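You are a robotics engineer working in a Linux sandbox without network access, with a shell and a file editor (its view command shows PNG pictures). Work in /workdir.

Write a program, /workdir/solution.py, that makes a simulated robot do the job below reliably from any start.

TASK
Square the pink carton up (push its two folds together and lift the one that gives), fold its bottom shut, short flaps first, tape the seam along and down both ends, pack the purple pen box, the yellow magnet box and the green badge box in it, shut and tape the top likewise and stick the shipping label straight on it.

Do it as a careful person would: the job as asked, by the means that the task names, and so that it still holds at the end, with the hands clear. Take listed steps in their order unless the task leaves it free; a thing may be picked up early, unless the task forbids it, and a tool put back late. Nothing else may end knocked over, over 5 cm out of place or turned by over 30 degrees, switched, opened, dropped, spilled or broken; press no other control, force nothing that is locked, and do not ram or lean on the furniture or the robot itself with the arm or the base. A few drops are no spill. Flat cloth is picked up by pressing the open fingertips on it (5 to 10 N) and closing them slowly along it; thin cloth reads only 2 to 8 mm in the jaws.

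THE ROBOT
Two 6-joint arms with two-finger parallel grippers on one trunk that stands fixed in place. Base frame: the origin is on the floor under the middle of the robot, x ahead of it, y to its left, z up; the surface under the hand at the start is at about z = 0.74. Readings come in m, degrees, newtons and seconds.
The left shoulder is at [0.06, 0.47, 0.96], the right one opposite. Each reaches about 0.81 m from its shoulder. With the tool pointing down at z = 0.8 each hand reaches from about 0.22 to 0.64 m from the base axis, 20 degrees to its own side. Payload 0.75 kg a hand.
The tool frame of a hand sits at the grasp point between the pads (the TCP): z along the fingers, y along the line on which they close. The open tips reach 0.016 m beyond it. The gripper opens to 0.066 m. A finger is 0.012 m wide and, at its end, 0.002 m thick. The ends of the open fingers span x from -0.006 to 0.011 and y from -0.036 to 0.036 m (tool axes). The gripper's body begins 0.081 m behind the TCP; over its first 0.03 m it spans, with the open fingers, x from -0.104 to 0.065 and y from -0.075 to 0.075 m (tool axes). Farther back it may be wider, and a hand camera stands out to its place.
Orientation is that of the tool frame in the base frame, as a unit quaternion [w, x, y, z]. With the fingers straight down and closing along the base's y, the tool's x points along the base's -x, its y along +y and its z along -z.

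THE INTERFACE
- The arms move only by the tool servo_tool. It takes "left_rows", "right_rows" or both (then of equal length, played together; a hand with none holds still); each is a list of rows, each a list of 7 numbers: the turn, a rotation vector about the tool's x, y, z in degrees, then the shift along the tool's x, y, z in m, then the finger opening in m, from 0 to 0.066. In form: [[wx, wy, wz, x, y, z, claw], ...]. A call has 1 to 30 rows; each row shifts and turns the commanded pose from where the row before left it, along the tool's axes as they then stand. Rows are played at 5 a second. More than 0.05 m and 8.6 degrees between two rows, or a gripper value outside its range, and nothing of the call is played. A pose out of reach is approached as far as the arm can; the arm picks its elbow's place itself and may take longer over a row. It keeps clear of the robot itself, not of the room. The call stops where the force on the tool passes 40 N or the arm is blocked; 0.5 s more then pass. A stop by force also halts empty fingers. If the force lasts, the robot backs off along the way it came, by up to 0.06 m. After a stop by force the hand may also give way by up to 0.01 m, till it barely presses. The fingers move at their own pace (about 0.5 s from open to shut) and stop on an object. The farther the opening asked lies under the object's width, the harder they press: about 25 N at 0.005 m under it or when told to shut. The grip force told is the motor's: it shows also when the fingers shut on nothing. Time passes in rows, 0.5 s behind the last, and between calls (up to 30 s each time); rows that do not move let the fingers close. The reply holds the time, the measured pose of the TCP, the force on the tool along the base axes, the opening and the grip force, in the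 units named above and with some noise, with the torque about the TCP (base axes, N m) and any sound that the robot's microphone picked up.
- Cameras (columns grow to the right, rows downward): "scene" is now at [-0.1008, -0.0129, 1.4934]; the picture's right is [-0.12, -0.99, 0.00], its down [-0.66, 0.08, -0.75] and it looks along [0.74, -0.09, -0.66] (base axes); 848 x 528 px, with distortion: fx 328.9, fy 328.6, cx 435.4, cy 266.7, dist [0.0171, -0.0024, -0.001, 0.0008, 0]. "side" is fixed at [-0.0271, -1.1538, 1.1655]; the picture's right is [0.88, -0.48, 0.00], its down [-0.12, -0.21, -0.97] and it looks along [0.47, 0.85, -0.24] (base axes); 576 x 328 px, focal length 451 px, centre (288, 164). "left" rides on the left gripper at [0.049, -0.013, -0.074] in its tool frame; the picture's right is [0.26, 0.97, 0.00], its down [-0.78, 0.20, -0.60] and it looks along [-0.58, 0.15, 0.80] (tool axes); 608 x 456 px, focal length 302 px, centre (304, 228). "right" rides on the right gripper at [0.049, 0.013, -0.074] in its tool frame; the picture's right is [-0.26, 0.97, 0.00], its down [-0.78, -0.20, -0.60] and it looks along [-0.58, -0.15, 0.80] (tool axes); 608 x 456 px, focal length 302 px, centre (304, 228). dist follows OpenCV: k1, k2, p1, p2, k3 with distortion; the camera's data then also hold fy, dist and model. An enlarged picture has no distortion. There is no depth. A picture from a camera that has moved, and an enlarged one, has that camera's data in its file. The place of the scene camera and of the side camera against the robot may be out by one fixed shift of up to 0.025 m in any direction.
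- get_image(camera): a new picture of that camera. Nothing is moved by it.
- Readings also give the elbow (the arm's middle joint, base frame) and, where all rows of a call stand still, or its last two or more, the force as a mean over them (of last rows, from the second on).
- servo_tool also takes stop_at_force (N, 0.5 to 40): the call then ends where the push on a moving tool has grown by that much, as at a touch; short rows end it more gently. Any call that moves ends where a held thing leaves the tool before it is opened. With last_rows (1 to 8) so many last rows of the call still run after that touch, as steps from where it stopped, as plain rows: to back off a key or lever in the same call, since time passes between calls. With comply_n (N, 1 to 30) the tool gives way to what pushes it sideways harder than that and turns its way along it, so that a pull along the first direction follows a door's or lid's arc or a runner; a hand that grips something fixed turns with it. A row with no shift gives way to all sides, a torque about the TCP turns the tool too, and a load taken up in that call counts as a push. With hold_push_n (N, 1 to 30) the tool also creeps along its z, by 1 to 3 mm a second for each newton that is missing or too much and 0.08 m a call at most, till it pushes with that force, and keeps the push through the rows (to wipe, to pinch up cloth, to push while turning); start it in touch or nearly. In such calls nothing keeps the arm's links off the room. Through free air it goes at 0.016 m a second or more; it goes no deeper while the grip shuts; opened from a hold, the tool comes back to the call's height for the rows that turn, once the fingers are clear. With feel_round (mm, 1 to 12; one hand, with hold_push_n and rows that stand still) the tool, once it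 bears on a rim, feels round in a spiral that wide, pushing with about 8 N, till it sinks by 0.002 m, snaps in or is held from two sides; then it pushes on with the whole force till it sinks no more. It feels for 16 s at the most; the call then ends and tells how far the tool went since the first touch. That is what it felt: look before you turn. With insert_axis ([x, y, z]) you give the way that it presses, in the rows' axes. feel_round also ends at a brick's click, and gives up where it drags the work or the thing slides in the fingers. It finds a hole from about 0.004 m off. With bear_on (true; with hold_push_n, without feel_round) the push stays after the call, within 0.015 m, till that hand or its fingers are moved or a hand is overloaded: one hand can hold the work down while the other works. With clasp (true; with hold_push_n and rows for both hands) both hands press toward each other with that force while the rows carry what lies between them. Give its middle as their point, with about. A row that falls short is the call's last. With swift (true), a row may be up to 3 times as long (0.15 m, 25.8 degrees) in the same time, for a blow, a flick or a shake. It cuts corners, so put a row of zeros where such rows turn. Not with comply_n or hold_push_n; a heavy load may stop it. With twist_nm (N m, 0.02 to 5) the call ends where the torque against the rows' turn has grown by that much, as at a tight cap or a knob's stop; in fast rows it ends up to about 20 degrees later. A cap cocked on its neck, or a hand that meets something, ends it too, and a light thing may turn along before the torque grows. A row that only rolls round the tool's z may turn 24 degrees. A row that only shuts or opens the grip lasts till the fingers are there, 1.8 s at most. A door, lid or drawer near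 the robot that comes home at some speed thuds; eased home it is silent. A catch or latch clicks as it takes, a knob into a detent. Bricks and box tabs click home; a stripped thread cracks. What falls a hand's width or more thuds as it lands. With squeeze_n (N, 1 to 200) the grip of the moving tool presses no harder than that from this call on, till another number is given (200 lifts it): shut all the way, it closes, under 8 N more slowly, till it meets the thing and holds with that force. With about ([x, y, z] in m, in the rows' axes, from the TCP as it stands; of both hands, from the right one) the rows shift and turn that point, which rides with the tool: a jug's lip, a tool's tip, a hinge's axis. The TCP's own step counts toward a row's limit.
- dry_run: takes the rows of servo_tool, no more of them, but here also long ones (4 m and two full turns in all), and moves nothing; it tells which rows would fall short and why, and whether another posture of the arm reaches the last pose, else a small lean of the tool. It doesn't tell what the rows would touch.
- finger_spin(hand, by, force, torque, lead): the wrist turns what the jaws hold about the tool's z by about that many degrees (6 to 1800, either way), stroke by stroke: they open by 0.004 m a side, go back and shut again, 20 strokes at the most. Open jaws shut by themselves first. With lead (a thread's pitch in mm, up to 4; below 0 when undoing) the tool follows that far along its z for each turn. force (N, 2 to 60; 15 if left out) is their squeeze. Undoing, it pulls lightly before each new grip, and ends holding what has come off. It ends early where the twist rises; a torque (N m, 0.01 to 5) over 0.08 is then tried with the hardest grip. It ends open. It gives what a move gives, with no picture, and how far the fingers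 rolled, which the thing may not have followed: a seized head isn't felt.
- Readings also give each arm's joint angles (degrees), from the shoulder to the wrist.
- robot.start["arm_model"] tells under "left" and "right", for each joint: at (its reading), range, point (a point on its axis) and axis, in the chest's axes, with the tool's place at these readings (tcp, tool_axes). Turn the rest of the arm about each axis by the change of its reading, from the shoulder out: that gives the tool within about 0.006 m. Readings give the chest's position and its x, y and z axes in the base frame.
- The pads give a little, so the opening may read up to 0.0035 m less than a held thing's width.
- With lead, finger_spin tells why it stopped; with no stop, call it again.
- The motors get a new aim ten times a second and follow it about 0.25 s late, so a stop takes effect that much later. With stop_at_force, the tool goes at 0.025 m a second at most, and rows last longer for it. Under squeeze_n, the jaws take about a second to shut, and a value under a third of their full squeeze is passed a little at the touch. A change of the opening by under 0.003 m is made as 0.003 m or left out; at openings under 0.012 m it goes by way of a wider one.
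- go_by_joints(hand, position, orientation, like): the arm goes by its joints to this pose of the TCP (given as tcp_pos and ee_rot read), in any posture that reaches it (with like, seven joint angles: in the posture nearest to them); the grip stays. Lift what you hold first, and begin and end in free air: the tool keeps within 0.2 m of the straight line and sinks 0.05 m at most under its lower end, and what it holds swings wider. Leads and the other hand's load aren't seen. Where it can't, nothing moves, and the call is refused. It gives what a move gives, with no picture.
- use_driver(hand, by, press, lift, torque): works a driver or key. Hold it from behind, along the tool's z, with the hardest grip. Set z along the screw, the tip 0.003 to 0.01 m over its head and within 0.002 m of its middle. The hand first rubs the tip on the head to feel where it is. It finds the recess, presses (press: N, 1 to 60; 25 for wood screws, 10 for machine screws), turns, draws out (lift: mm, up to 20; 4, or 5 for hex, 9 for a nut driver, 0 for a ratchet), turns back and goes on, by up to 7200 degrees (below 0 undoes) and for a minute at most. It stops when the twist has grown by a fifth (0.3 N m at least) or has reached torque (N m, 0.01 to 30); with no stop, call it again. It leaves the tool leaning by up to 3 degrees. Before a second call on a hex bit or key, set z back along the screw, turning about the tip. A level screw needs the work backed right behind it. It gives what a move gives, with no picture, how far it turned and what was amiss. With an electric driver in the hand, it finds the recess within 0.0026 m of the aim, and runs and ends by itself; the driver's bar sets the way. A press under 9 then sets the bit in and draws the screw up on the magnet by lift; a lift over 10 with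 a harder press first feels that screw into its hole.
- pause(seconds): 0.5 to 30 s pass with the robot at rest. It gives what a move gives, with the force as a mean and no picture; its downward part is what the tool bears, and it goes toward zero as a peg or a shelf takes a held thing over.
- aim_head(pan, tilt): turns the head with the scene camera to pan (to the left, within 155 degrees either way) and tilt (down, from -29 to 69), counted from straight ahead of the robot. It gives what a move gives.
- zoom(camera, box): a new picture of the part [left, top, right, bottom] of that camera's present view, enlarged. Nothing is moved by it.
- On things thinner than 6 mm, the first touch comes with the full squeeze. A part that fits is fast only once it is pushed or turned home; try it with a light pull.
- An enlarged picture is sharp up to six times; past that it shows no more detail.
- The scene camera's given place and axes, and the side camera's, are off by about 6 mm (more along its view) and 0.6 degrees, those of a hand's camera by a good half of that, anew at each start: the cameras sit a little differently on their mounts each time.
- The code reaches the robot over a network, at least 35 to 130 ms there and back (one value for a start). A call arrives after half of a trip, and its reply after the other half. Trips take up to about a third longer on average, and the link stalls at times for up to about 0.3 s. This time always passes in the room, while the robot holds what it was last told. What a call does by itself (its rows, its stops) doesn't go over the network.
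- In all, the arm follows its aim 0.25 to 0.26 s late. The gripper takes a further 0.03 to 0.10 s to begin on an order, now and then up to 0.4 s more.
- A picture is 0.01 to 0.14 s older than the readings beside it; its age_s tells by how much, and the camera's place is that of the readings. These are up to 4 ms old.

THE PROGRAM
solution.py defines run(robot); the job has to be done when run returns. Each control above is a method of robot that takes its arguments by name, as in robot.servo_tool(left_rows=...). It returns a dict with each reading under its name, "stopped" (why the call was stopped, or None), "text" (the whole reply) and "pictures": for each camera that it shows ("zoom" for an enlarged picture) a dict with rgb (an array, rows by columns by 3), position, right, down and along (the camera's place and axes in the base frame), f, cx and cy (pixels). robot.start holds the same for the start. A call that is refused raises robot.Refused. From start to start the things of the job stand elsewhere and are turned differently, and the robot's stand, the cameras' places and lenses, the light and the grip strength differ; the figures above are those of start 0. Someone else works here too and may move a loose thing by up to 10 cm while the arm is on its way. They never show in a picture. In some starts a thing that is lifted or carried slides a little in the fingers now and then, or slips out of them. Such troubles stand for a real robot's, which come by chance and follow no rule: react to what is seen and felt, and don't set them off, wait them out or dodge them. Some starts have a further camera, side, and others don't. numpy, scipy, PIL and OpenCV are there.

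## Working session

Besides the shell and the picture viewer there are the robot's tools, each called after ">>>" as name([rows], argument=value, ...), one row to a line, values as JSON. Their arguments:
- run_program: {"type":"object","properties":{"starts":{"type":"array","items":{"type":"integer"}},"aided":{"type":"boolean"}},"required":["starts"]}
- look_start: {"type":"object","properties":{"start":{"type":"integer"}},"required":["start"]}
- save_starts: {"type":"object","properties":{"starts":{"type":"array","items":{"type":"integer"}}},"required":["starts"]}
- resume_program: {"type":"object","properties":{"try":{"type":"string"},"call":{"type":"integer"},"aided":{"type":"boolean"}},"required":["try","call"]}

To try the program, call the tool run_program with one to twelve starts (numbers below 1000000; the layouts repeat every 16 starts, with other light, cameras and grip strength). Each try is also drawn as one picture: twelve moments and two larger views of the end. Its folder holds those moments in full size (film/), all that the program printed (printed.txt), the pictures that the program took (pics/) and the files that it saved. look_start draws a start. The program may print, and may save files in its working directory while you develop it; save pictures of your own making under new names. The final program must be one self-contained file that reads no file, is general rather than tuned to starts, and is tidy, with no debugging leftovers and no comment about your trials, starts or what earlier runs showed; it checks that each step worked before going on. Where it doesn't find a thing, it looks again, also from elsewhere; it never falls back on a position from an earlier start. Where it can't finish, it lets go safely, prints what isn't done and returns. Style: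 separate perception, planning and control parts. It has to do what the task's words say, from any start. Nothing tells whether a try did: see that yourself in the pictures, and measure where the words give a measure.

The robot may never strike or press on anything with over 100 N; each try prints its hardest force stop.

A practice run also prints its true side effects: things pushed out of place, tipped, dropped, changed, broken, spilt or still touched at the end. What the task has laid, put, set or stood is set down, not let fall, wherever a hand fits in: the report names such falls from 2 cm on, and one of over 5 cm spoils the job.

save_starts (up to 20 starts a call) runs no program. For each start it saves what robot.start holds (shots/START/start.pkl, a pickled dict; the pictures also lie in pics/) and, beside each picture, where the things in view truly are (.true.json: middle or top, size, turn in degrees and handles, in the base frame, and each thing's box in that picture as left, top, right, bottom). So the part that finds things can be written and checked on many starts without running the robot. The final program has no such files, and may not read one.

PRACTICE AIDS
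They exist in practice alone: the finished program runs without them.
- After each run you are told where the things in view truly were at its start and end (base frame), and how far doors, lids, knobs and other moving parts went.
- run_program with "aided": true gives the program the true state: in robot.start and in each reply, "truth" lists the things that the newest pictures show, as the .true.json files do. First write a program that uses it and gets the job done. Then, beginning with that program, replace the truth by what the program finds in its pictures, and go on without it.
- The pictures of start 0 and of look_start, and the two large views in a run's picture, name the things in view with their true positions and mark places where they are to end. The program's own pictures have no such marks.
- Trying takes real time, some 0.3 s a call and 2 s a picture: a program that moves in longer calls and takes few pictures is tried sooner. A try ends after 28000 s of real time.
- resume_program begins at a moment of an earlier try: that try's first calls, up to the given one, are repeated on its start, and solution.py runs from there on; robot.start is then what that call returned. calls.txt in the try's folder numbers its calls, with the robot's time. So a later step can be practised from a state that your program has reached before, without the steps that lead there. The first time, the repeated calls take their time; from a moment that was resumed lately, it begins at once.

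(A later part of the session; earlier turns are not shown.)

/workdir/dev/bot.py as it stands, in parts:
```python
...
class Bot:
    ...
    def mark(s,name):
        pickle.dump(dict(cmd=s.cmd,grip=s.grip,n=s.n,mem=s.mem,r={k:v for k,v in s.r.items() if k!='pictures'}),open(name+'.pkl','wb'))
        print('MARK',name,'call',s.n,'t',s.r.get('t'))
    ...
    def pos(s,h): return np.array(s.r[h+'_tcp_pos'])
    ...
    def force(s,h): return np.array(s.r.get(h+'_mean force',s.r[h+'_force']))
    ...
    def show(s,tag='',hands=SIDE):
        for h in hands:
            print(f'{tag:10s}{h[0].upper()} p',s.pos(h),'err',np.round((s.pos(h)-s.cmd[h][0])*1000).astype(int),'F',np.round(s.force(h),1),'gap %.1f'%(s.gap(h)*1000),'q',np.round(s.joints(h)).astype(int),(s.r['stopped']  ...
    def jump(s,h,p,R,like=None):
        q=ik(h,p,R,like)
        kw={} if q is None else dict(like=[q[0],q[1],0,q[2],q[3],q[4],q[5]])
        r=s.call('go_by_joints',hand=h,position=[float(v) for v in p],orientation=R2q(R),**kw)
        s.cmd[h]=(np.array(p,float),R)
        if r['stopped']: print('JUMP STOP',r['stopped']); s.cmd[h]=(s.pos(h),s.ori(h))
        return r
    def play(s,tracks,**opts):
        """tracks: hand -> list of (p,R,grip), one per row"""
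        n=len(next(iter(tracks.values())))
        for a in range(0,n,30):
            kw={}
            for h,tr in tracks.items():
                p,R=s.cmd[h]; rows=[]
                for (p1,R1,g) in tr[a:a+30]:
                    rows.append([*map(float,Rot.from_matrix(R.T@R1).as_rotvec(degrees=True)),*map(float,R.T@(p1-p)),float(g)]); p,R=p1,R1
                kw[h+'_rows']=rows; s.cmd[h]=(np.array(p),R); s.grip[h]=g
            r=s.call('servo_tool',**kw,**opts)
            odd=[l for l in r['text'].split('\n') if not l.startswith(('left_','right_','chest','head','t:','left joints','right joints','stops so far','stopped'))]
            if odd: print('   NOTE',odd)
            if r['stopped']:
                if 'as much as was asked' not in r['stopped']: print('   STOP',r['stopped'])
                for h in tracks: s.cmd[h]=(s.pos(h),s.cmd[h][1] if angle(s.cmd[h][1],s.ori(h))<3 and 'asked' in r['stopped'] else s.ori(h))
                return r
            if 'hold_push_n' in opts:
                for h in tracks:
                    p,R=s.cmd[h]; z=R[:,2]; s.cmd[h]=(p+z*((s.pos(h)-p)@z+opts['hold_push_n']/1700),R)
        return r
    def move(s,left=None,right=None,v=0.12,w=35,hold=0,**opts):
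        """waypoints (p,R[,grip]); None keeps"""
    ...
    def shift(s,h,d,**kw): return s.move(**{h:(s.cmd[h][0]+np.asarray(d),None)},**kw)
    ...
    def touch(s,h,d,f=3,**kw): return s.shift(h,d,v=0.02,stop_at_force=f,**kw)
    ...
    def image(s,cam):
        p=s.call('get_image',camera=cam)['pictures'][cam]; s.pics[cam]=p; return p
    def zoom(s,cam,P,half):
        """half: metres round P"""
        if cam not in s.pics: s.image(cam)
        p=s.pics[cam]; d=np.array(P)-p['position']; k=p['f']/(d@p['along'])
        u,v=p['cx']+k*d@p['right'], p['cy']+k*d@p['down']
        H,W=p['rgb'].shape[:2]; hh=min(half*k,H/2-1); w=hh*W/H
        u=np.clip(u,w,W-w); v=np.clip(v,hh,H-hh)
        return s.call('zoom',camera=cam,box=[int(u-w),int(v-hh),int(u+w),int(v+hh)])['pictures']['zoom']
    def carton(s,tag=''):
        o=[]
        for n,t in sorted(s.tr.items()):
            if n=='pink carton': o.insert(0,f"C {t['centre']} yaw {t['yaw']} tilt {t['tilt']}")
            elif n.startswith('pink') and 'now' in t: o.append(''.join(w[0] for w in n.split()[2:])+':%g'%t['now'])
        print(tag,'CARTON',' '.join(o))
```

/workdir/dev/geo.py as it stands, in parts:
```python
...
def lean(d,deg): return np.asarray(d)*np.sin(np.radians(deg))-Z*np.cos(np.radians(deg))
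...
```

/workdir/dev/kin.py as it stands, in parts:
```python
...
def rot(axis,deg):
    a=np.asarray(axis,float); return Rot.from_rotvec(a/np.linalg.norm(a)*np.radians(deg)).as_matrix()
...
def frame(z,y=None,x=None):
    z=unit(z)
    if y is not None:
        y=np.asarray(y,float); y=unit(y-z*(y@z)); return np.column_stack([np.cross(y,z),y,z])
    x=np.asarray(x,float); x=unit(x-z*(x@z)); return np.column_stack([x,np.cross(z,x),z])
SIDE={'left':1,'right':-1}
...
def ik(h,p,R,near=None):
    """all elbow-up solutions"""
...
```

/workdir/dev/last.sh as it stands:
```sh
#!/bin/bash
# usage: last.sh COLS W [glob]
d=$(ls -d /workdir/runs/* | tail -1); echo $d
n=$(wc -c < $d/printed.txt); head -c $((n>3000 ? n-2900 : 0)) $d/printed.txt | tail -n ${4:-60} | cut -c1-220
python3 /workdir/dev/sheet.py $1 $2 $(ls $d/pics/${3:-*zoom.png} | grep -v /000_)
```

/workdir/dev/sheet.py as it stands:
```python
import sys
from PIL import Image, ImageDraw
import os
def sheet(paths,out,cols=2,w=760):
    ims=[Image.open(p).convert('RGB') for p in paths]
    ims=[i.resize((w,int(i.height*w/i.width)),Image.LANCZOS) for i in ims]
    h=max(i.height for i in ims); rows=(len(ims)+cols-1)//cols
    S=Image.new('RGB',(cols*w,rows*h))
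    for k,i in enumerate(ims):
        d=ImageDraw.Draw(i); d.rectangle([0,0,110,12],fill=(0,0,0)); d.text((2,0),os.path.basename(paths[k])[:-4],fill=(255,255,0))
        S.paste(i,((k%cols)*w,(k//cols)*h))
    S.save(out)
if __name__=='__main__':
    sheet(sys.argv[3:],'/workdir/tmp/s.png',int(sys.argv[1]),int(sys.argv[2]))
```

View /workdir/tmp/s.png

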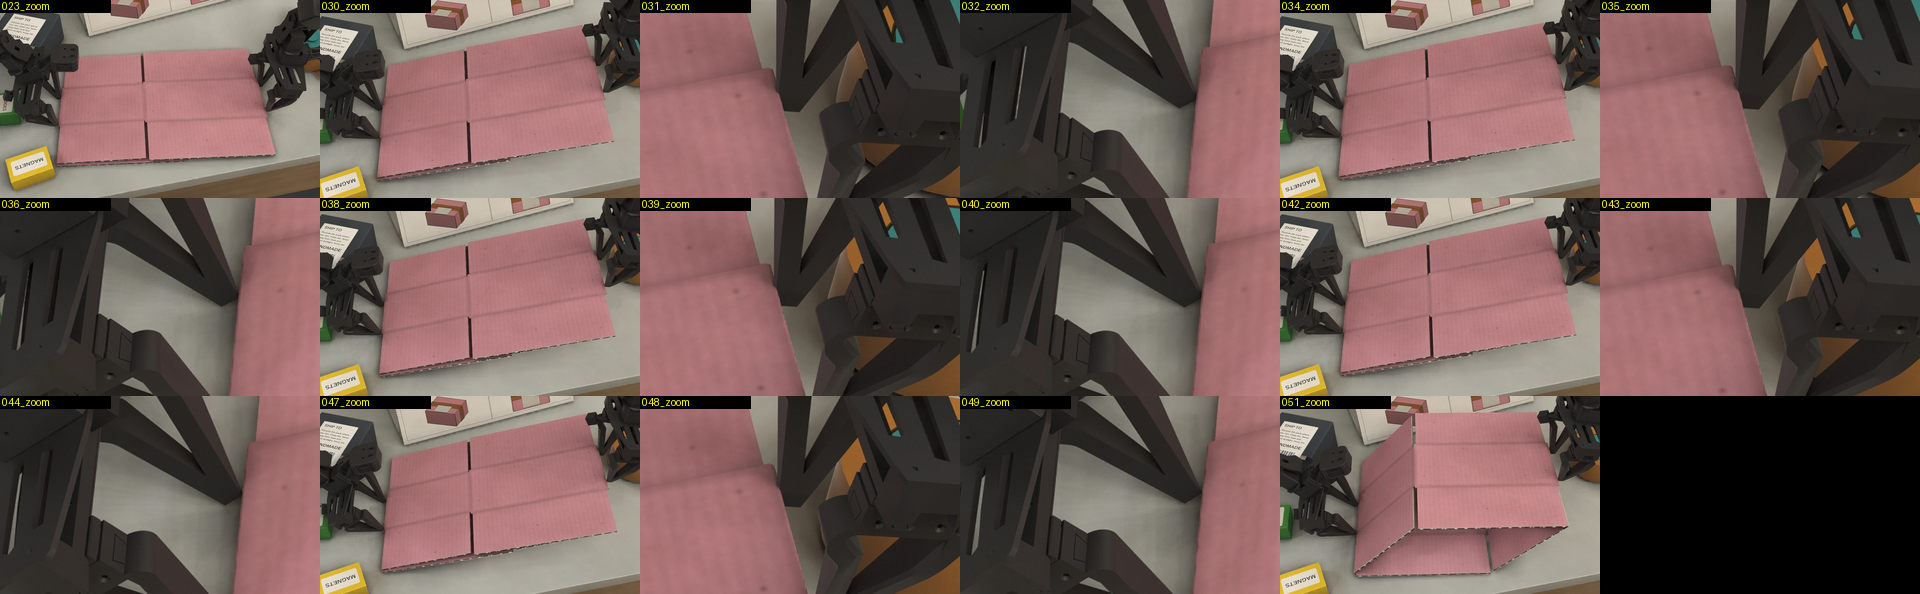

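```bash
cd /workdir
cat runs/012_start11/solution.py; cut -c1-200 runs/012_start11/printed.txt | tail -12
```

```text
import sys; sys.path.insert(0,'/workdir/dev')
from bot import *
from geo import *
def run(robot):
    b=Bot(robot,'/workdir/runs/010_start11/square.pkl')
    u=rot(Z,-99)@X; c=np.array([0.467,-0.138,0.82])
    p0=b.cmd['right'][0]
    b.move(right=[(p0+u*0.08-Z*0.02,None),(p0+u*0.13-Z*0.04,None),(p0+u*0.17-Z*0.045,None)],v=0.04); b.zoom('scene',c,0.22); b.carton()
    b.move(right=(p0+u*0.21-Z*0.03,None),v=0.04); b.zoom('scene',c,0.22); b.carton()
    b.move(right=(p0+u*0.21+Z*0.08,None)); b.move(left=(b.cmd['left'][0]-u*0.02+Z*0.1,None)); b.zoom('scene',c,0.22); b.carton()
    b.call('pause',seconds=20); b.image('side'); b.carton()
    b.mark('free')
    for n,t in b.tr.items():
        if 'back' in n: print(t)
 CARTON C [0.455, -0.152, 0.744] yaw -97.0 tilt 1 bbf:0 bw:144.4 fbf:1.1 lbf:0 ltf:0 lw:35.6 rbf:-0 rtf:0.1 rw:35.6
 CARTON C [0.455, -0.152, 0.744] yaw -97.0 tilt 1 bw:150.5 fbf:1.1 ftf:0.2 lbf:0 ltf:0 lw:29.5 rbf:-0 rtf:0.1 rw:29.5
 CARTON C [0.454, -0.153, 0.742] yaw -97.0 tilt 0 bbf:0 bw:150.9 fbf:1 ftf:0.2 lbf:0 ltf:0 lw:29.1 rbf:-0 rw:29.1
 CARTON C [0.454, -0.153, 0.742] yaw -97.0 tilt 0 bbf:0 bw:150.9 fbf:1 ftf:0.2 lbf:0 ltf:0 lw:29.1 rbf:-0 rw:29.1
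MARK free call 39 t 63.2
{'name': 'pink carton back wall', 'centre': [0.436, -0.3, 0.828], 'moves': 'turns', 'axis': [-0.99, 0.12, 0.0], 'pivot': [0.422, -0.419, 0.826], 'now': 150.9, 'shut_open': [90.0, 0.0]}
{'name': 'pink carton back bottom flap', 'centre': [0.343, -0.289, 0.828], 'handles': [[0.304, -0.324, 0.828]], 'moves': 'turns', 'axis': [-0.12, -0.99, 0.0], 'pivot': [0.386, -0.294, 0.828], 'now': 0
```

```bash
cd /workdir; cat > solution.py <<'E'
import sys; sys.path.insert(0,'/workdir/dev')
from bot import *
from geo import *
def vpose(H,u,th,lam,bb,dz=0):
    t=np.radians(th); z=lean(-u,lam); up=-u*np.cos(np.radians(lam))+Z*np.sin(np.radians(lam))
    R=frame(z,y=up); tip=H+(0.174-bb)*(u*np.cos(t)+Z*np.sin(t))+0.004*(u*np.sin(t)-Z*np.cos(t))+Z*dz
    return tip+up*0.033-z*0.016,R
def run(robot):
    b=Bot(robot,'/workdir/runs/012_start11/free.pkl')
    c=np.array([0.454,-0.153,0.744]); u=rot(Z,-97)@X; a=np.cross(Z,u)
    LF=c-u*0.122; H=c+u*0.12
    b.image('scene')
    RL=frame(lean(u,45),x=-u); pl=LF-u*0.018-RL[:,2]*0.016
    b.move(left=(pl+Z*0.04,RL)); b.touch('left',-Z*0.05,5); b.shift('left',u*0.016+Z*0.001)
    pr,RR=vpose(H,u,29,50,0.03,-0.005)
    b.jump('right',pr+u*0.05+Z*0.02,RR); b.move(right=(pr,RR),v=0.05)
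    def see(tag): b.show(tag); b.zoom('scene',c+Z*0.06,0.22); b.carton()
    see('in')
    off=np.zeros(3)
    for th in [45,60,75,90]:
        p,R=vpose(H,u,th,45,0.042,0.004)
        b.move(right=(p+off,R),v=0.05,hold=2); off=(b.cmd['right'][0]-b.pos('right'))*[1,1,0]
    see('90')
    b.mem.update(H=H,u=u); b.mark('v90')
    b.touch('right',-Z*0.03,8); see('press')
    b.mark('press')
E
```

```text
(no output)
```

>>> resume_program(try="012_start11", call=39, aided=true)

```text
start 11: the program ran to its end; ended at 82 s after 14 calls; force stops 0; side effects: order carton right is still touched; order carton back is still touched; order carton left is still touched; picture: runs/025_start11/film.png
truly, at the start (base frame, m): pink carton middle [0.461, -0.084, 0.742], turned -97.0 degrees; purple pen box middle [0.489, 0.245, 0.755], turned -160.0 degrees; pink carton inside top [0.417, -0.079, 0.828], turned -97.0 degrees; yellow magnet box middle [0.353, 0.112, 0.756], turned 101.0 degrees; green badge box middle [0.497, 0.152, 0.758], turned 174.0 degrees; shipping label middle [0.648, 0.115, 0.815], turned -118.0 degrees; pink carton front bottom flap middle [0.368, -0.073, 0.742], turned to 0.0 degrees (shut 90.0, open 0.0); pink carton left bottom flap middle [0.376, -0.038, 0.749], turned to 0.0 degrees (shut 90.0, open 0.0); pink carton back bottom flap middle [0.347, -0.241, 0.752], turned to 0.0 degrees (shut 90.0, open 0.0); pink carton left wall middle [0.466, -0.05, 0.749], turned to 2.0 degrees (shut 90.0, open 0.0); pink carton back wall middle [0.44, -0.253, 0.752], turned to 178.0 degrees (shut 90.0, open 0.0); pink carton left top flap middle [0.555, -0.061, 0.749], turned to 0.0 degrees (shut 90.0, open 0.0); pink carton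 front top flap middle [0.554, -0.096, 0.742], turned to 0.0 degrees (shut 90.0, open 0.0); pink carton back top flap middle [0.533, -0.265, 0.752], turned to 0.0 degrees (shut 90.0, open 0.0)
truly, at the end (base frame, m): pink carton middle [0.48, -0.12, 0.743], turned -97.0 degrees; purple pen box middle [0.489, 0.245, 0.755], turned -160.0 degrees; pink carton inside top [0.436, -0.113, 0.83], turned -97.0 degrees; yellow magnet box middle [0.353, 0.112, 0.756], turned 101.0 degrees; green badge box middle [0.481, 0.144, 0.758], turned 172.0 degrees; shipping label middle [0.648, 0.115, 0.815], turned -118.0 degrees; pink carton right wall middle [0.461, -0.272, 0.824], turned to 67.6 degrees (shut 90.0, open 0.0); pink carton left wall middle [0.491, -0.03, 0.823], turned to 67.6 degrees (shut 90.0, open 0.0); pink carton back wall middle [0.472, -0.182, 0.904], turned to 112.4 degrees (shut 90.0, open 0.0); pink carton right bottom flap middle [0.372, -0.261, 0.824], turned to -0.0 degrees (shut 90.0, open 0.0); pink carton left top flap middle [0.58, -0.041, 0.823], turned to 0.0 degrees (shut 90.0, open 0.0); pink carton right top flap middle [0.551, -0.283, 0.824], turned to 0.1 degrees (shut 90.0, open 0.0); pink carton left bottom flap middle [0.402, -0.019, 0.823], turned to 0.0 degrees (shut 90.0, open 0.0); pink carton back bottom flap middle [0.379, -0.171, 0.904], turned to 0.0 degrees (shut 90.0, open 0.0); pink carton back top flap middle [0.565, -0.194, 0.904], turned to 0.0 degrees (shut 90.0, open 0.0); pink carton front top flap middle [0.573, -0.131, 0.743], turned to 0.1 degrees (shut 90.0, open 0.0)
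truly, parts that move: pink carton front bottom flap turns from 90 (shut) to 0 (open) degrees: 0 at the start, 0 to 1.1 on the way, 1 at the end; pink carton left bottom flap turns from 90 (shut) to 0 (open) degrees: 0 at the start, 0 to 0 on the way, 0 at the end; pink carton back bottom flap turns from 90 (shut) to 0 (open) degrees: 0 at the start, 0 to 0 on the way, 0 at the end; pink carton left wall turns from 90 (shut) to 0 (open) degrees: 2 at the start, 2 to 94.3 on the way, 67.6 at the end; pink carton back wall turns from 90 (shut) to 0 (open) degrees: 178 at the start, 85.8 to 178 on the way, 112.4 at the end; pink carton left top flap turns from 90 (shut) to 0 (open) degrees: 0 at the start, 0 to 0 on the way, 0 at the end; pink carton front top flap turns from 90 (shut) to 0 (open) degrees: 0 at the start, 0 to 0.2 on the way, 0.1 at the end; pink carton back top flap turns from 90 (shut) to 0 (open) degrees: 0 at the start, 0 to 0 on the way, 0 at the end
in        L p [ 0.472 -0.018  0.766] err [2 1 3] F [-2.4  2.6  1. ] gap 66.1 q [ 39  61  57  52  49 -90] 
in        R p [ 0.425 -0.393  0.84 ] err [ 0 -3 -1] F [ 0.2 -1.   0.8] gap 66.1 q [-12  24 120  60  62 -47] 
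 CARTON C [0.454, -0.153, 0.742] yaw -97.0 tilt 0 bbf:0 btf:0 bw:150.9 fbf:1 lbf:0 ltf:0 lw:29.1 rbf:-0 rtf:0.1 rw:29.1
90        L p [0.498 0.006 0.765] err [28 25  3] F [ 0.6 11.1  4.4] gap 66.1 q [ 36  62  57  51  49 -89] 
90        R p [ 0.452 -0.281  0.905] err [  8 -32 -10] F [ -4.2 -15.2   7. ] gap 66.1 q [  8  15 113  56  53 -18] 
 CARTON C [0.474, -0.127, 0.747] yaw -98.0 tilt 3 bbf:0 btf:0 bw:112.9 ftf:0.1 lbf:0 ltf:0 lw:67.1 rbf:-0 rtf:0.1 rw:67.1
MARK v90 call 51 t 80.2
press     L p [0.506 0.014 0.765] err [36 33  3] F [-1.2  1.6  1.6] gap 66.1 q [ 35  61  57  51  49 -89] stopped in row 7 (right hand): the force on the tool changed by as much as was asked; the 
press     R p [ 0.459 -0.281  0.897] err [0 0 0] F [-0.3 -1.6 -0.6] gap 66.1 q [  8  17 113  59  51 -22] stopped in row 7 (right hand): the force on the tool changed by as much as was asked; the 
 CARTON C [0.48, -0.12, 0.743] yaw -97.0 tilt 1 bbf:0 btf:0 bw:112.4 ftf:0.1 lbf:0 ltf:0 lw:67.6 rbf:-0 rtf:0.1 rw:67.6
MARK press call 53 t 82.3
```

```bash
cd /workdir; dev/last.sh 3 600
```

```text
/workdir/runs/025_start11
```

View /workdir/tmp/s.png

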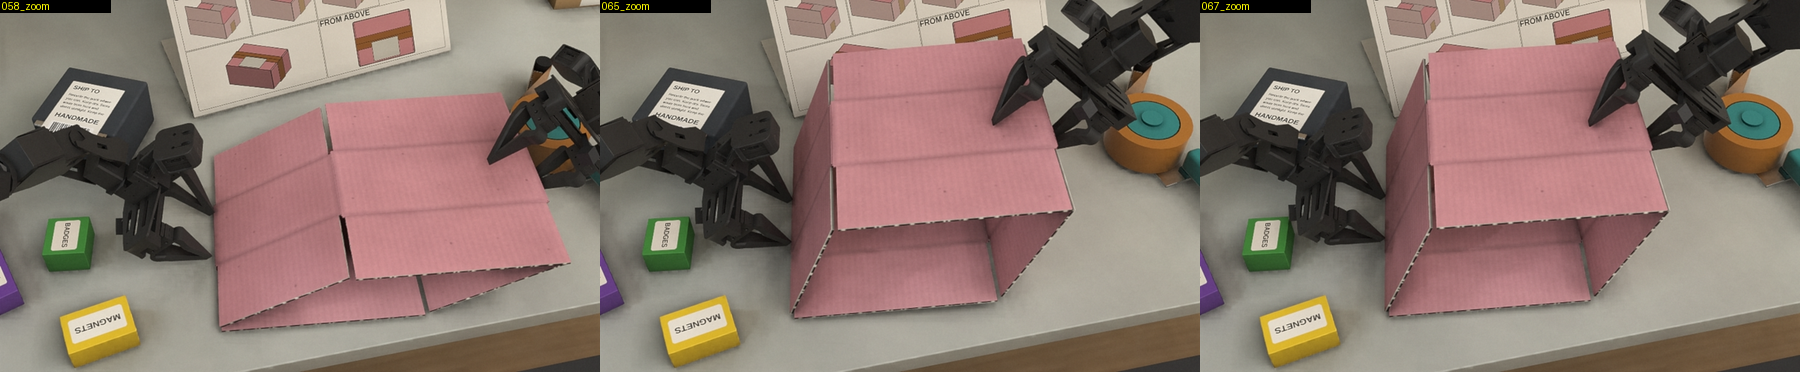

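```bash
cd /workdir
python3 - <<'E'
s=open('/workdir/dev/bot.py').read()
s=s.replace("for h in tracks: s.cmd[h]=(s.pos(h),s.cmd[h][1] if angle","for h in SIDE: s.cmd[h]=(s.pos(h),s.cmd[h][1] if angle")
open('/workdir/dev/bot.py','w').write(s)
E
cat > solution.py <<'E'
import sys; sys.path.insert(0,'/workdir/dev')
from bot import *
from geo import *
def run(robot):
    b=Bot(robot,'/workdir/runs/010_start11/square.pkl')
    c=np.array([0.467,-0.138,0.744]); u=rot(Z,-99)@X; a=np.cross(Z,u)
    b.image('scene')
    def see(tag): b.show(tag); b.zoom('scene',c+Z*0.1-u*0.03,0.2); b.carton()
    p,R=b.cmd['right']; k=np.array([0.018,0,-0.015]); K=p+R@k
    R=frame(lean(-u,-25),x=-u)
    b.move(right=(K-R@k,R),w=20,hold=2); see('rolled')
    for i in range(6):
        b.shift('right',-Z*0.005,hold=2); b.show('press',['right'])
        if b.force('right')[2]>9: break
    b.shift('left',-u*0.03); b.move(left=(b.cmd['left'][0]-u*0.14+Z*0.2,None)); see('left off')
    b.mark('pressed')
    p0=b.cmd['right'][0]
    for th in (100,110,120,130,142):
        t=np.radians(th); d=u*0.175*np.cos(t)+Z*0.175*(np.sin(t)-1)
        b.move(right=(p0+d,None),v=0.05,hold=2); b.show('th%d'%th,['right'])
        if th in (110,130,142): b.zoom('scene',c+Z*0.1-u*0.03,0.2); b.carton()
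    b.mark('over')
    ws=[(p0+u*0.175*np.cos(t)+Z*0.175*(np.sin(t)-1)+(u*0.03+Z*0.03)*f,None) for t,f in zip(np.radians([130,115,100,85]),[0.3,0.6,1,1.5])]
    b.move(right=ws,v=0.05); b.shift('right',u*0.05+Z*0.05); see('free')
    b.mark('free')
E
```

```text
(no output)
```

>>> resume_program(try="010_start11", call=29, aided=true)

```text
start 11: the program ran to its end; ended at 57 s after 19 calls; force stops 0; side effects: none; picture: runs/026_start11/film.png
truly, at the start (base frame, m): pink carton middle [0.461, -0.084, 0.742], turned -97.0 degrees; purple pen box middle [0.489, 0.245, 0.755], turned -160.0 degrees; pink carton inside top [0.417, -0.079, 0.828], turned -97.0 degrees; yellow magnet box middle [0.353, 0.112, 0.756], turned 101.0 degrees; green badge box middle [0.497, 0.152, 0.758], turned 174.0 degrees; shipping label middle [0.648, 0.115, 0.815], turned -118.0 degrees; pink carton front bottom flap middle [0.368, -0.073, 0.742], turned to 0.0 degrees (shut 90.0, open 0.0); pink carton left bottom flap middle [0.376, -0.038, 0.749], turned to 0.0 degrees (shut 90.0, open 0.0); pink carton back bottom flap middle [0.347, -0.241, 0.752], turned to 0.0 degrees (shut 90.0, open 0.0); pink carton left wall middle [0.466, -0.05, 0.749], turned to 2.0 degrees (shut 90.0, open 0.0); pink carton back wall middle [0.44, -0.253, 0.752], turned to 178.0 degrees (shut 90.0, open 0.0); pink carton left top flap middle [0.555, -0.061, 0.749], turned to 0.0 degrees (shut 90.0, open 0.0); pink carton front top flap middle [0.554, -0.096, 0.742], turned to 0.0 degrees (shut 90.0, open 0.0); pink carton back top flap middle [0.533, -0.265, 0.752], turned to 0.0 degrees (shut 90.0, open 0.0)
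truly, at the end (base frame, m): pink carton middle [0.466, -0.092, 0.742], turned -104.0 degrees; purple pen box middle [0.489, 0.245, 0.755], turned -160.0 degrees; yellow magnet box middle [0.352, 0.118, 0.756], turned 103.0 degrees; green badge box middle [0.481, 0.143, 0.758], turned 173.0 degrees; shipping label middle [0.648, 0.115, 0.815], turned -118.0 degrees; pink carton left wall middle [0.492, 0.012, 0.828], turned to 80.7 degrees (shut 90.0, open 0.0); pink carton left bottom flap middle [0.405, 0.034, 0.828], turned to 1.3 degrees (shut 90.0, open 0.0); pink carton left top flap middle [0.579, -0.011, 0.828], turned to 1.3 degrees (shut 90.0, open 0.0); pink carton right wall middle [0.432, -0.224, 0.827], turned to 80.7 degrees (shut 90.0, open 0.0); pink carton right top flap middle [0.519, -0.246, 0.827], turned to 0.1 degrees (shut 90.0, open 0.0); pink carton right bottom flap middle [0.345, -0.202, 0.827], turned to -0.0 degrees (shut 90.0, open 0.0); label feeder middle [0.671, 0.103, 0.777], turned -118.0 degrees; pink carton back wall middle [0.459, -0.119, 0.913], turned to 99.3 degrees (shut 90.0, open 0.0); pink carton back bottom flap middle [0.368, -0.096, 0.913], turned to -0.1 degrees (shut 90.0, open 0.0); pink carton back top flap middle [0.55, -0.142, 0.914], turned to -1.2 degrees (shut 90.0, open 0.0); teal tape gun middle [0.494, -0.516, 0.769], turned 10.0 degrees
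truly, parts that move: pink carton front bottom flap turns from 90 (shut) to 0 (open) degrees: 0 at the start, 0 to 1.1 on the way, 1 at the end; pink carton left bottom flap turns from 90 (shut) to 0 (open) degrees: 0 at the start, 0 to 2.2 on the way, 1.3 at the end; pink carton back bottom flap turns from 90 (shut) to 0 (open) degrees: 0 at the start, -0.1 to 0.1 on the way, -0.1 at the end; pink carton left wall turns from 90 (shut) to 0 (open) degrees: 2 at the start, 2 to 135 on the way, 80.7 at the end; pink carton back wall turns from 90 (shut) to 0 (open) degrees: 178 at the start, 45 to 178 on the way, 99.3 at the end; pink carton left top flap turns from 90 (shut) to 0 (open) degrees: 0 at the start, 0 to 6.5 on the way, 1.3 at the end; pink carton front top flap turns from 90 (shut) to 0 (open) degrees: 0 at the start, 0 to 0.2 on the way, 0.1 at the end; pink carton back top flap turns from 90 (shut) to 0 (open) degrees: 0 at the start, -3.3 to 0 on the way, -1.2 at the end
rolled    L p [ 0.483 -0.005  0.761] err [20 17  1] F [0.  5.8 2.5] gap 65.8 q [ 37  61  60  57  47 -94] 
rolled    R p [ 0.438 -0.271  0.914] err [-1 -9 -3] F [-3.4 -5.1  0.6] gap 66.1 q [ 36  30  79 -18  90 138] 
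 CARTON C [0.464, -0.14, 0.746] yaw -99.0 tilt 2 bbf:0 btf:0 bw:86.4 fbf:1.1 ftf:0.2 lbf:0 ltf:0 lw:93.6 rbf:-0 rtf:0.1 rw:93.6
press     R p [ 0.438 -0.271  0.914] err [-1 -9  2] F [-3.5 -5.   5.3] gap 66.1 q [ 36  30  79 -18  90 138] 
press     R p [ 0.439 -0.271  0.914] err [ 0 -9  7] F [-4.2 -5.  11.9] gap 66.1 q [ 36  30  79 -18  90 138] 
left off  L p [0.491 0.14  0.951] err [ 1 -5 -9] F [ 0.4  0.9 -1.4] gap 66.1 q [ 22  32  77  49  68 -92] 
left off  R p [ 0.44  -0.267  0.908] err [ 1 -4  1] F [ 0.6 -1.3  3.2] gap 66.1 q [ 36  31  79 -18  89 138] 
 CARTON C [0.464, -0.137, 0.742] yaw -99.0 tilt 0 bbf:0.1 btf:0 bw:86.2 fbf:1 ftf:0.1 lbf:0 ltf:0 lw:93.8 rbf:-0 rtf:0.1 rw:93.8
MARK pressed call 37 t 41.1
th100     R p [ 0.444 -0.237  0.902] err [ 0 -5 -2] F [-2.9 -3.4  1.8] gap 65.8 q [ 39  35  72 -17  92 140] 
th110     R p [ 0.448 -0.209  0.893] err [-1 -5 -3] F [-3.2 -3.9  0.9] gap 66.1 q [ 41  41  64 -16  96 141] 
 CARTON C [0.465, -0.129, 0.742] yaw -100.0 tilt 0 bbf:0.1 btf:0 bw:68 fbf:1 ftf:0.1 lbf:0 ltf:0 lw:112 rbf:-0 rtf:0.1 rw:112
th120     R p [ 0.454 -0.181  0.881] err [ 1 -5 -2] F [-3.8 -4.2  0.4] gap 66.1 q [ 43  47  54 -16  99 142] 
th130     R p [ 0.457 -0.156  0.862] err [ 1 -4 -4] F [-4.4 -4.4  0.3] gap 66.1 q [ 44  54  45 -16 102 142] 
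 CARTON C [0.468, -0.111, 0.742] yaw -102.0 tilt 0 bbf:0.1 btf:0 bw:52.2 fbf:1 ftf:0.1 lbf:0 ltf:0 lw:127.8 rbf:-0 rtf:0.1 rw:127.8
th142     R p [ 0.467 -0.14   0.84 ] err [  6 -14   0] F [-5.3 -9.2  5.4] gap 66.1 q [ 45  63  32 -16 107 143] 
 CARTON C [0.466, -0.093, 0.742] yaw -104.0 tilt 0 bbf:-0.1 btf:-3.3 bw:45 fbf:1 ftf:0.1 lbf:2.2 lw:135 rbf:-0 rtf:0.1 rw:135
MARK over call 45 t 50.1
free      L p [0.492 0.141 0.955] err [ 2 -5 -5] F [ 1.2 -0.1 -1.4] gap 66.1 q [ 22  31  77  49  68 -92] 
free      R p [ 0.424 -0.368  0.993] err [ 3  3 -8] F [3.2 0.8 0.9] gap 66.1 q [ 26  14  89 -20  93 126] 
 CARTON C [0.466, -0.092, 0.742] yaw -104.0 tilt 0 bbf:-0.1 btf:-1.2 bw:99.3 lbf:1.3 ltf:1.3 lw:80.7 rbf:-0 rtf:0.1 rw:80.7
MARK free call 48 t 56.9
```

```bash
cd /workdir; dev/last.sh 3 600
```

```text
/workdir/runs/026_start11
```

View /workdir/tmp/s.png

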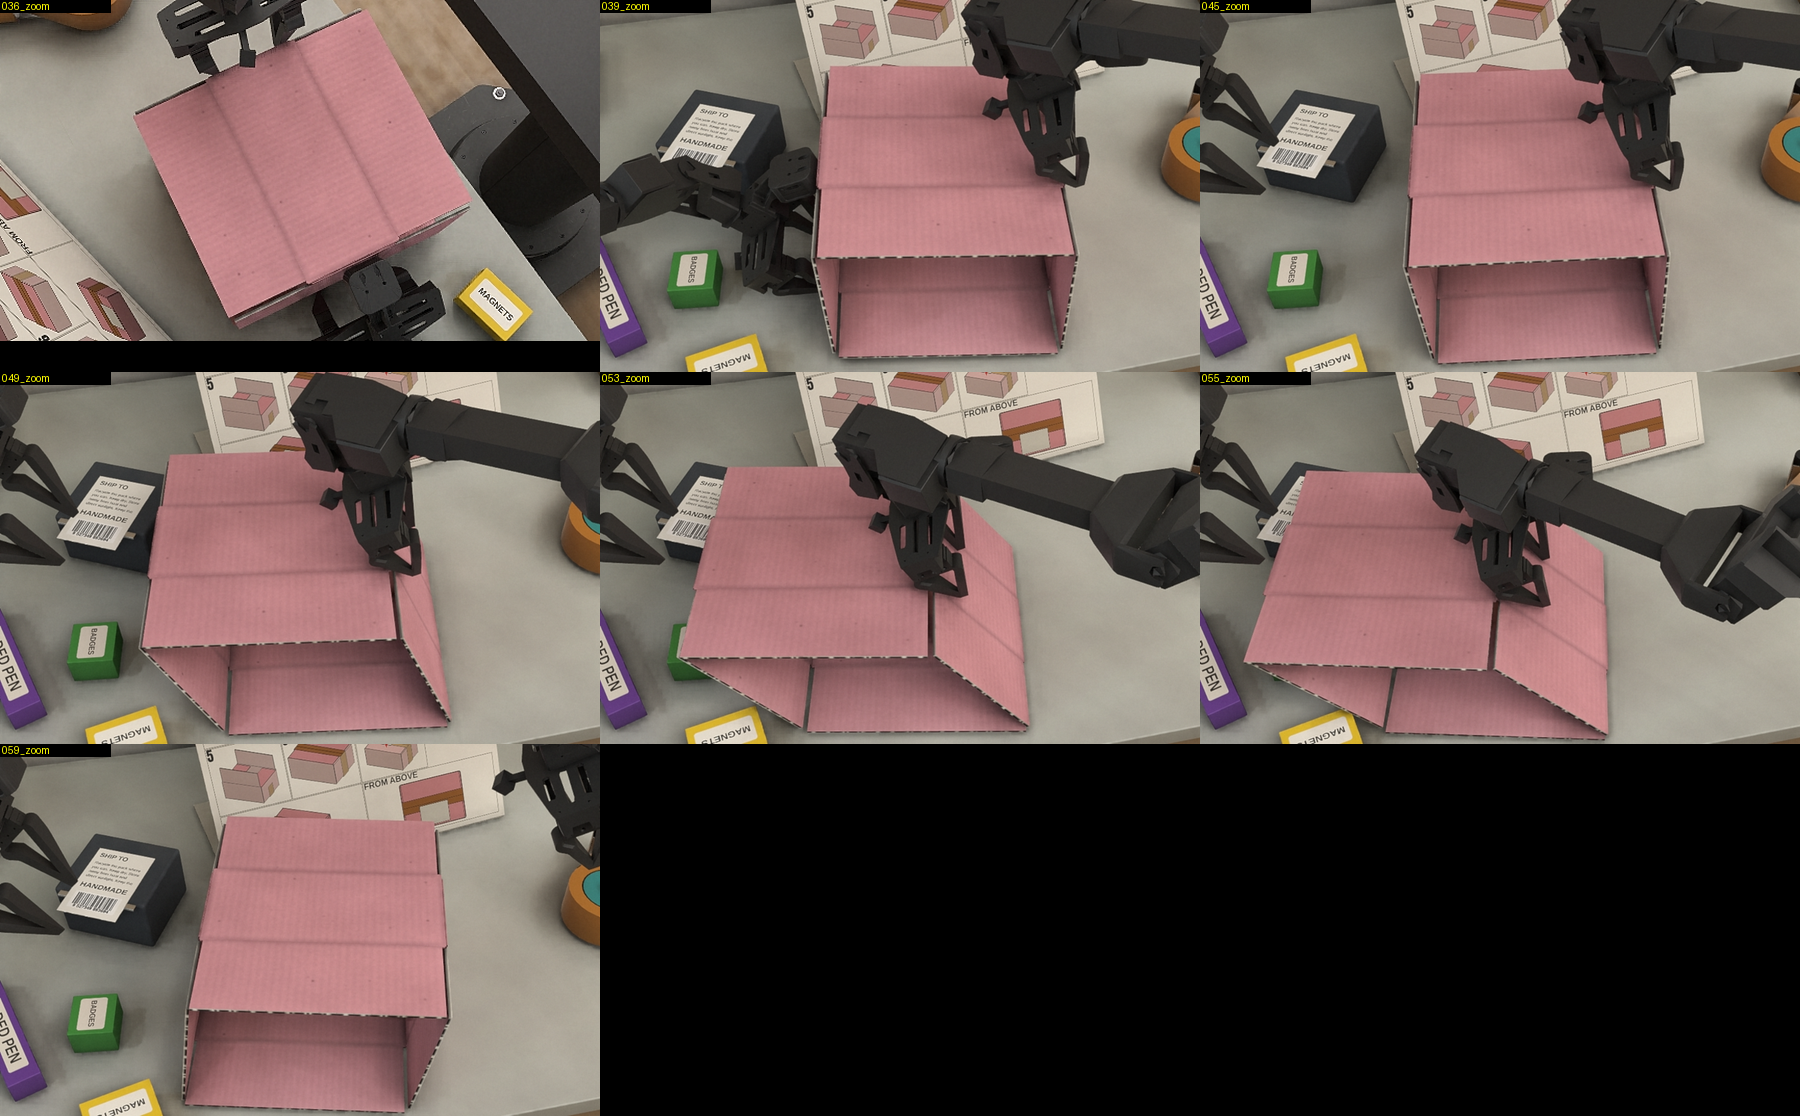

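```bash
cd /workdir
cat > dev/cart.py <<'E'
from bot import *
from geo import *
def model(th):
    t=np.radians(th); d=np.array([np.cos(t),np.sin(t),0]); n=np.array([-np.sin(t),np.cos(t),0])
    W={'front':-0.085*d-0.002*Y,'back':0.085*d+0.002*Y,'left':-0.12*X+0.002*n,'right':0.12*X-0.002*n}
    m={}
    for k,p in W.items():
        m['pink carton' if k=='front' else f'pink carton {k} wall']=('centre',p)
        e=0.0515 if k in('front','back') else 0.0465
        m[f'pink carton {k} top flap']=('pivot',p-Z*e); m[f'pink carton {k} bottom flap']=('pivot',p+Z*e)
    return m
def pose(tr):
    """centre, axes (u, front->back, toward the BOTTOM flaps), theta"""
    th=[t['now'] if 'back' not in n else 180-t['now'] for n,t in tr.items() if n.startswith('pink') and n.endswith('wall')]
    th=th[0] if th else 90
    m=model(th); A=np.array([v[1] for n,v in m.items() if n in tr]); B=np.array([tr[n][v[0]] for n,v in m.items() if n in tr])
    R=Rot.align_vectors(B-B.mean(0),A-A.mean(0))[0].as_matrix(); c=B.mean(0)-R@A.mean(0)
    return c,R,th
def look(b,tag='',c=(0.44,-0.1,0.87),half=0.24,cam='scene'):
    b.zoom(cam,np.array(c),half)
    try:
        c,R,th=pose(b.tr)
        print(tag,'C',c,'hd %.0f'%np.degrees(np.arctan2(R[1,0],R[0,0])),'e',R[:,2],'th %.1f'%th,' '.join(''.join(w[0] for w in n.split()[2:4])+':%.0f'%t['now'] for n,t in sorted(b.tr.items()) if n.endswith('flap')))
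        return c,R,th
    except Exception as e: print(tag,'no pose',e)
E
cd dev; python3 -c "
from cart import *
for h in SIDE:
  s=SIDE[h]
  for w in (0.087,0.122):
    p=np.array([0.43,-0.1+s*(w+0.016),0.92]); z=-s*Y
    print(h,w,[ik(h,p,rot(Y,a)@frame(z,x=-Z),np.array([0,0,90,80,90,0])).round() for a in (0,90,180,270)])
"
```

```text
left 0.087 [array([  36.,   43.,   93.,  118.,   66., -142.]), array([ 36.,  43.,  93., 118.,  66., -52.]), array([ 36.,  43.,  93., 118.,  66.,  38.]), array([ 36.,  43.,  93., 118.,  66., 128.])]
left 0.122 [array([  32.,   41.,   98.,  115.,   70., -144.]), array([ 32.,  41.,  98., 115.,  70., -54.]), array([ 32.,  41.,  98., 115.,  70.,  36.]), array([ 32.,  41.,  98., 115.,  70., 126.])]
right 0.087 [array([  10.,   34.,  114.,   99.,   85., -149.]), array([ 10.,  34., 114.,  99.,  85., -59.]), array([ 10.,  34., 114.,  99.,  85.,  31.]), array([ 10.,  34., 114.,  99.,  85., 121.])]
right 0.122 [array([   5.,   34.,  115.,   94.,   87., -149.]), array([  5.,  34., 115.,  94.,  87., -59.]), array([  5.,  34., 115.,  94.,  87.,  31.]), array([  5.,  34., 115.,  94.,  87., 121.])]
```

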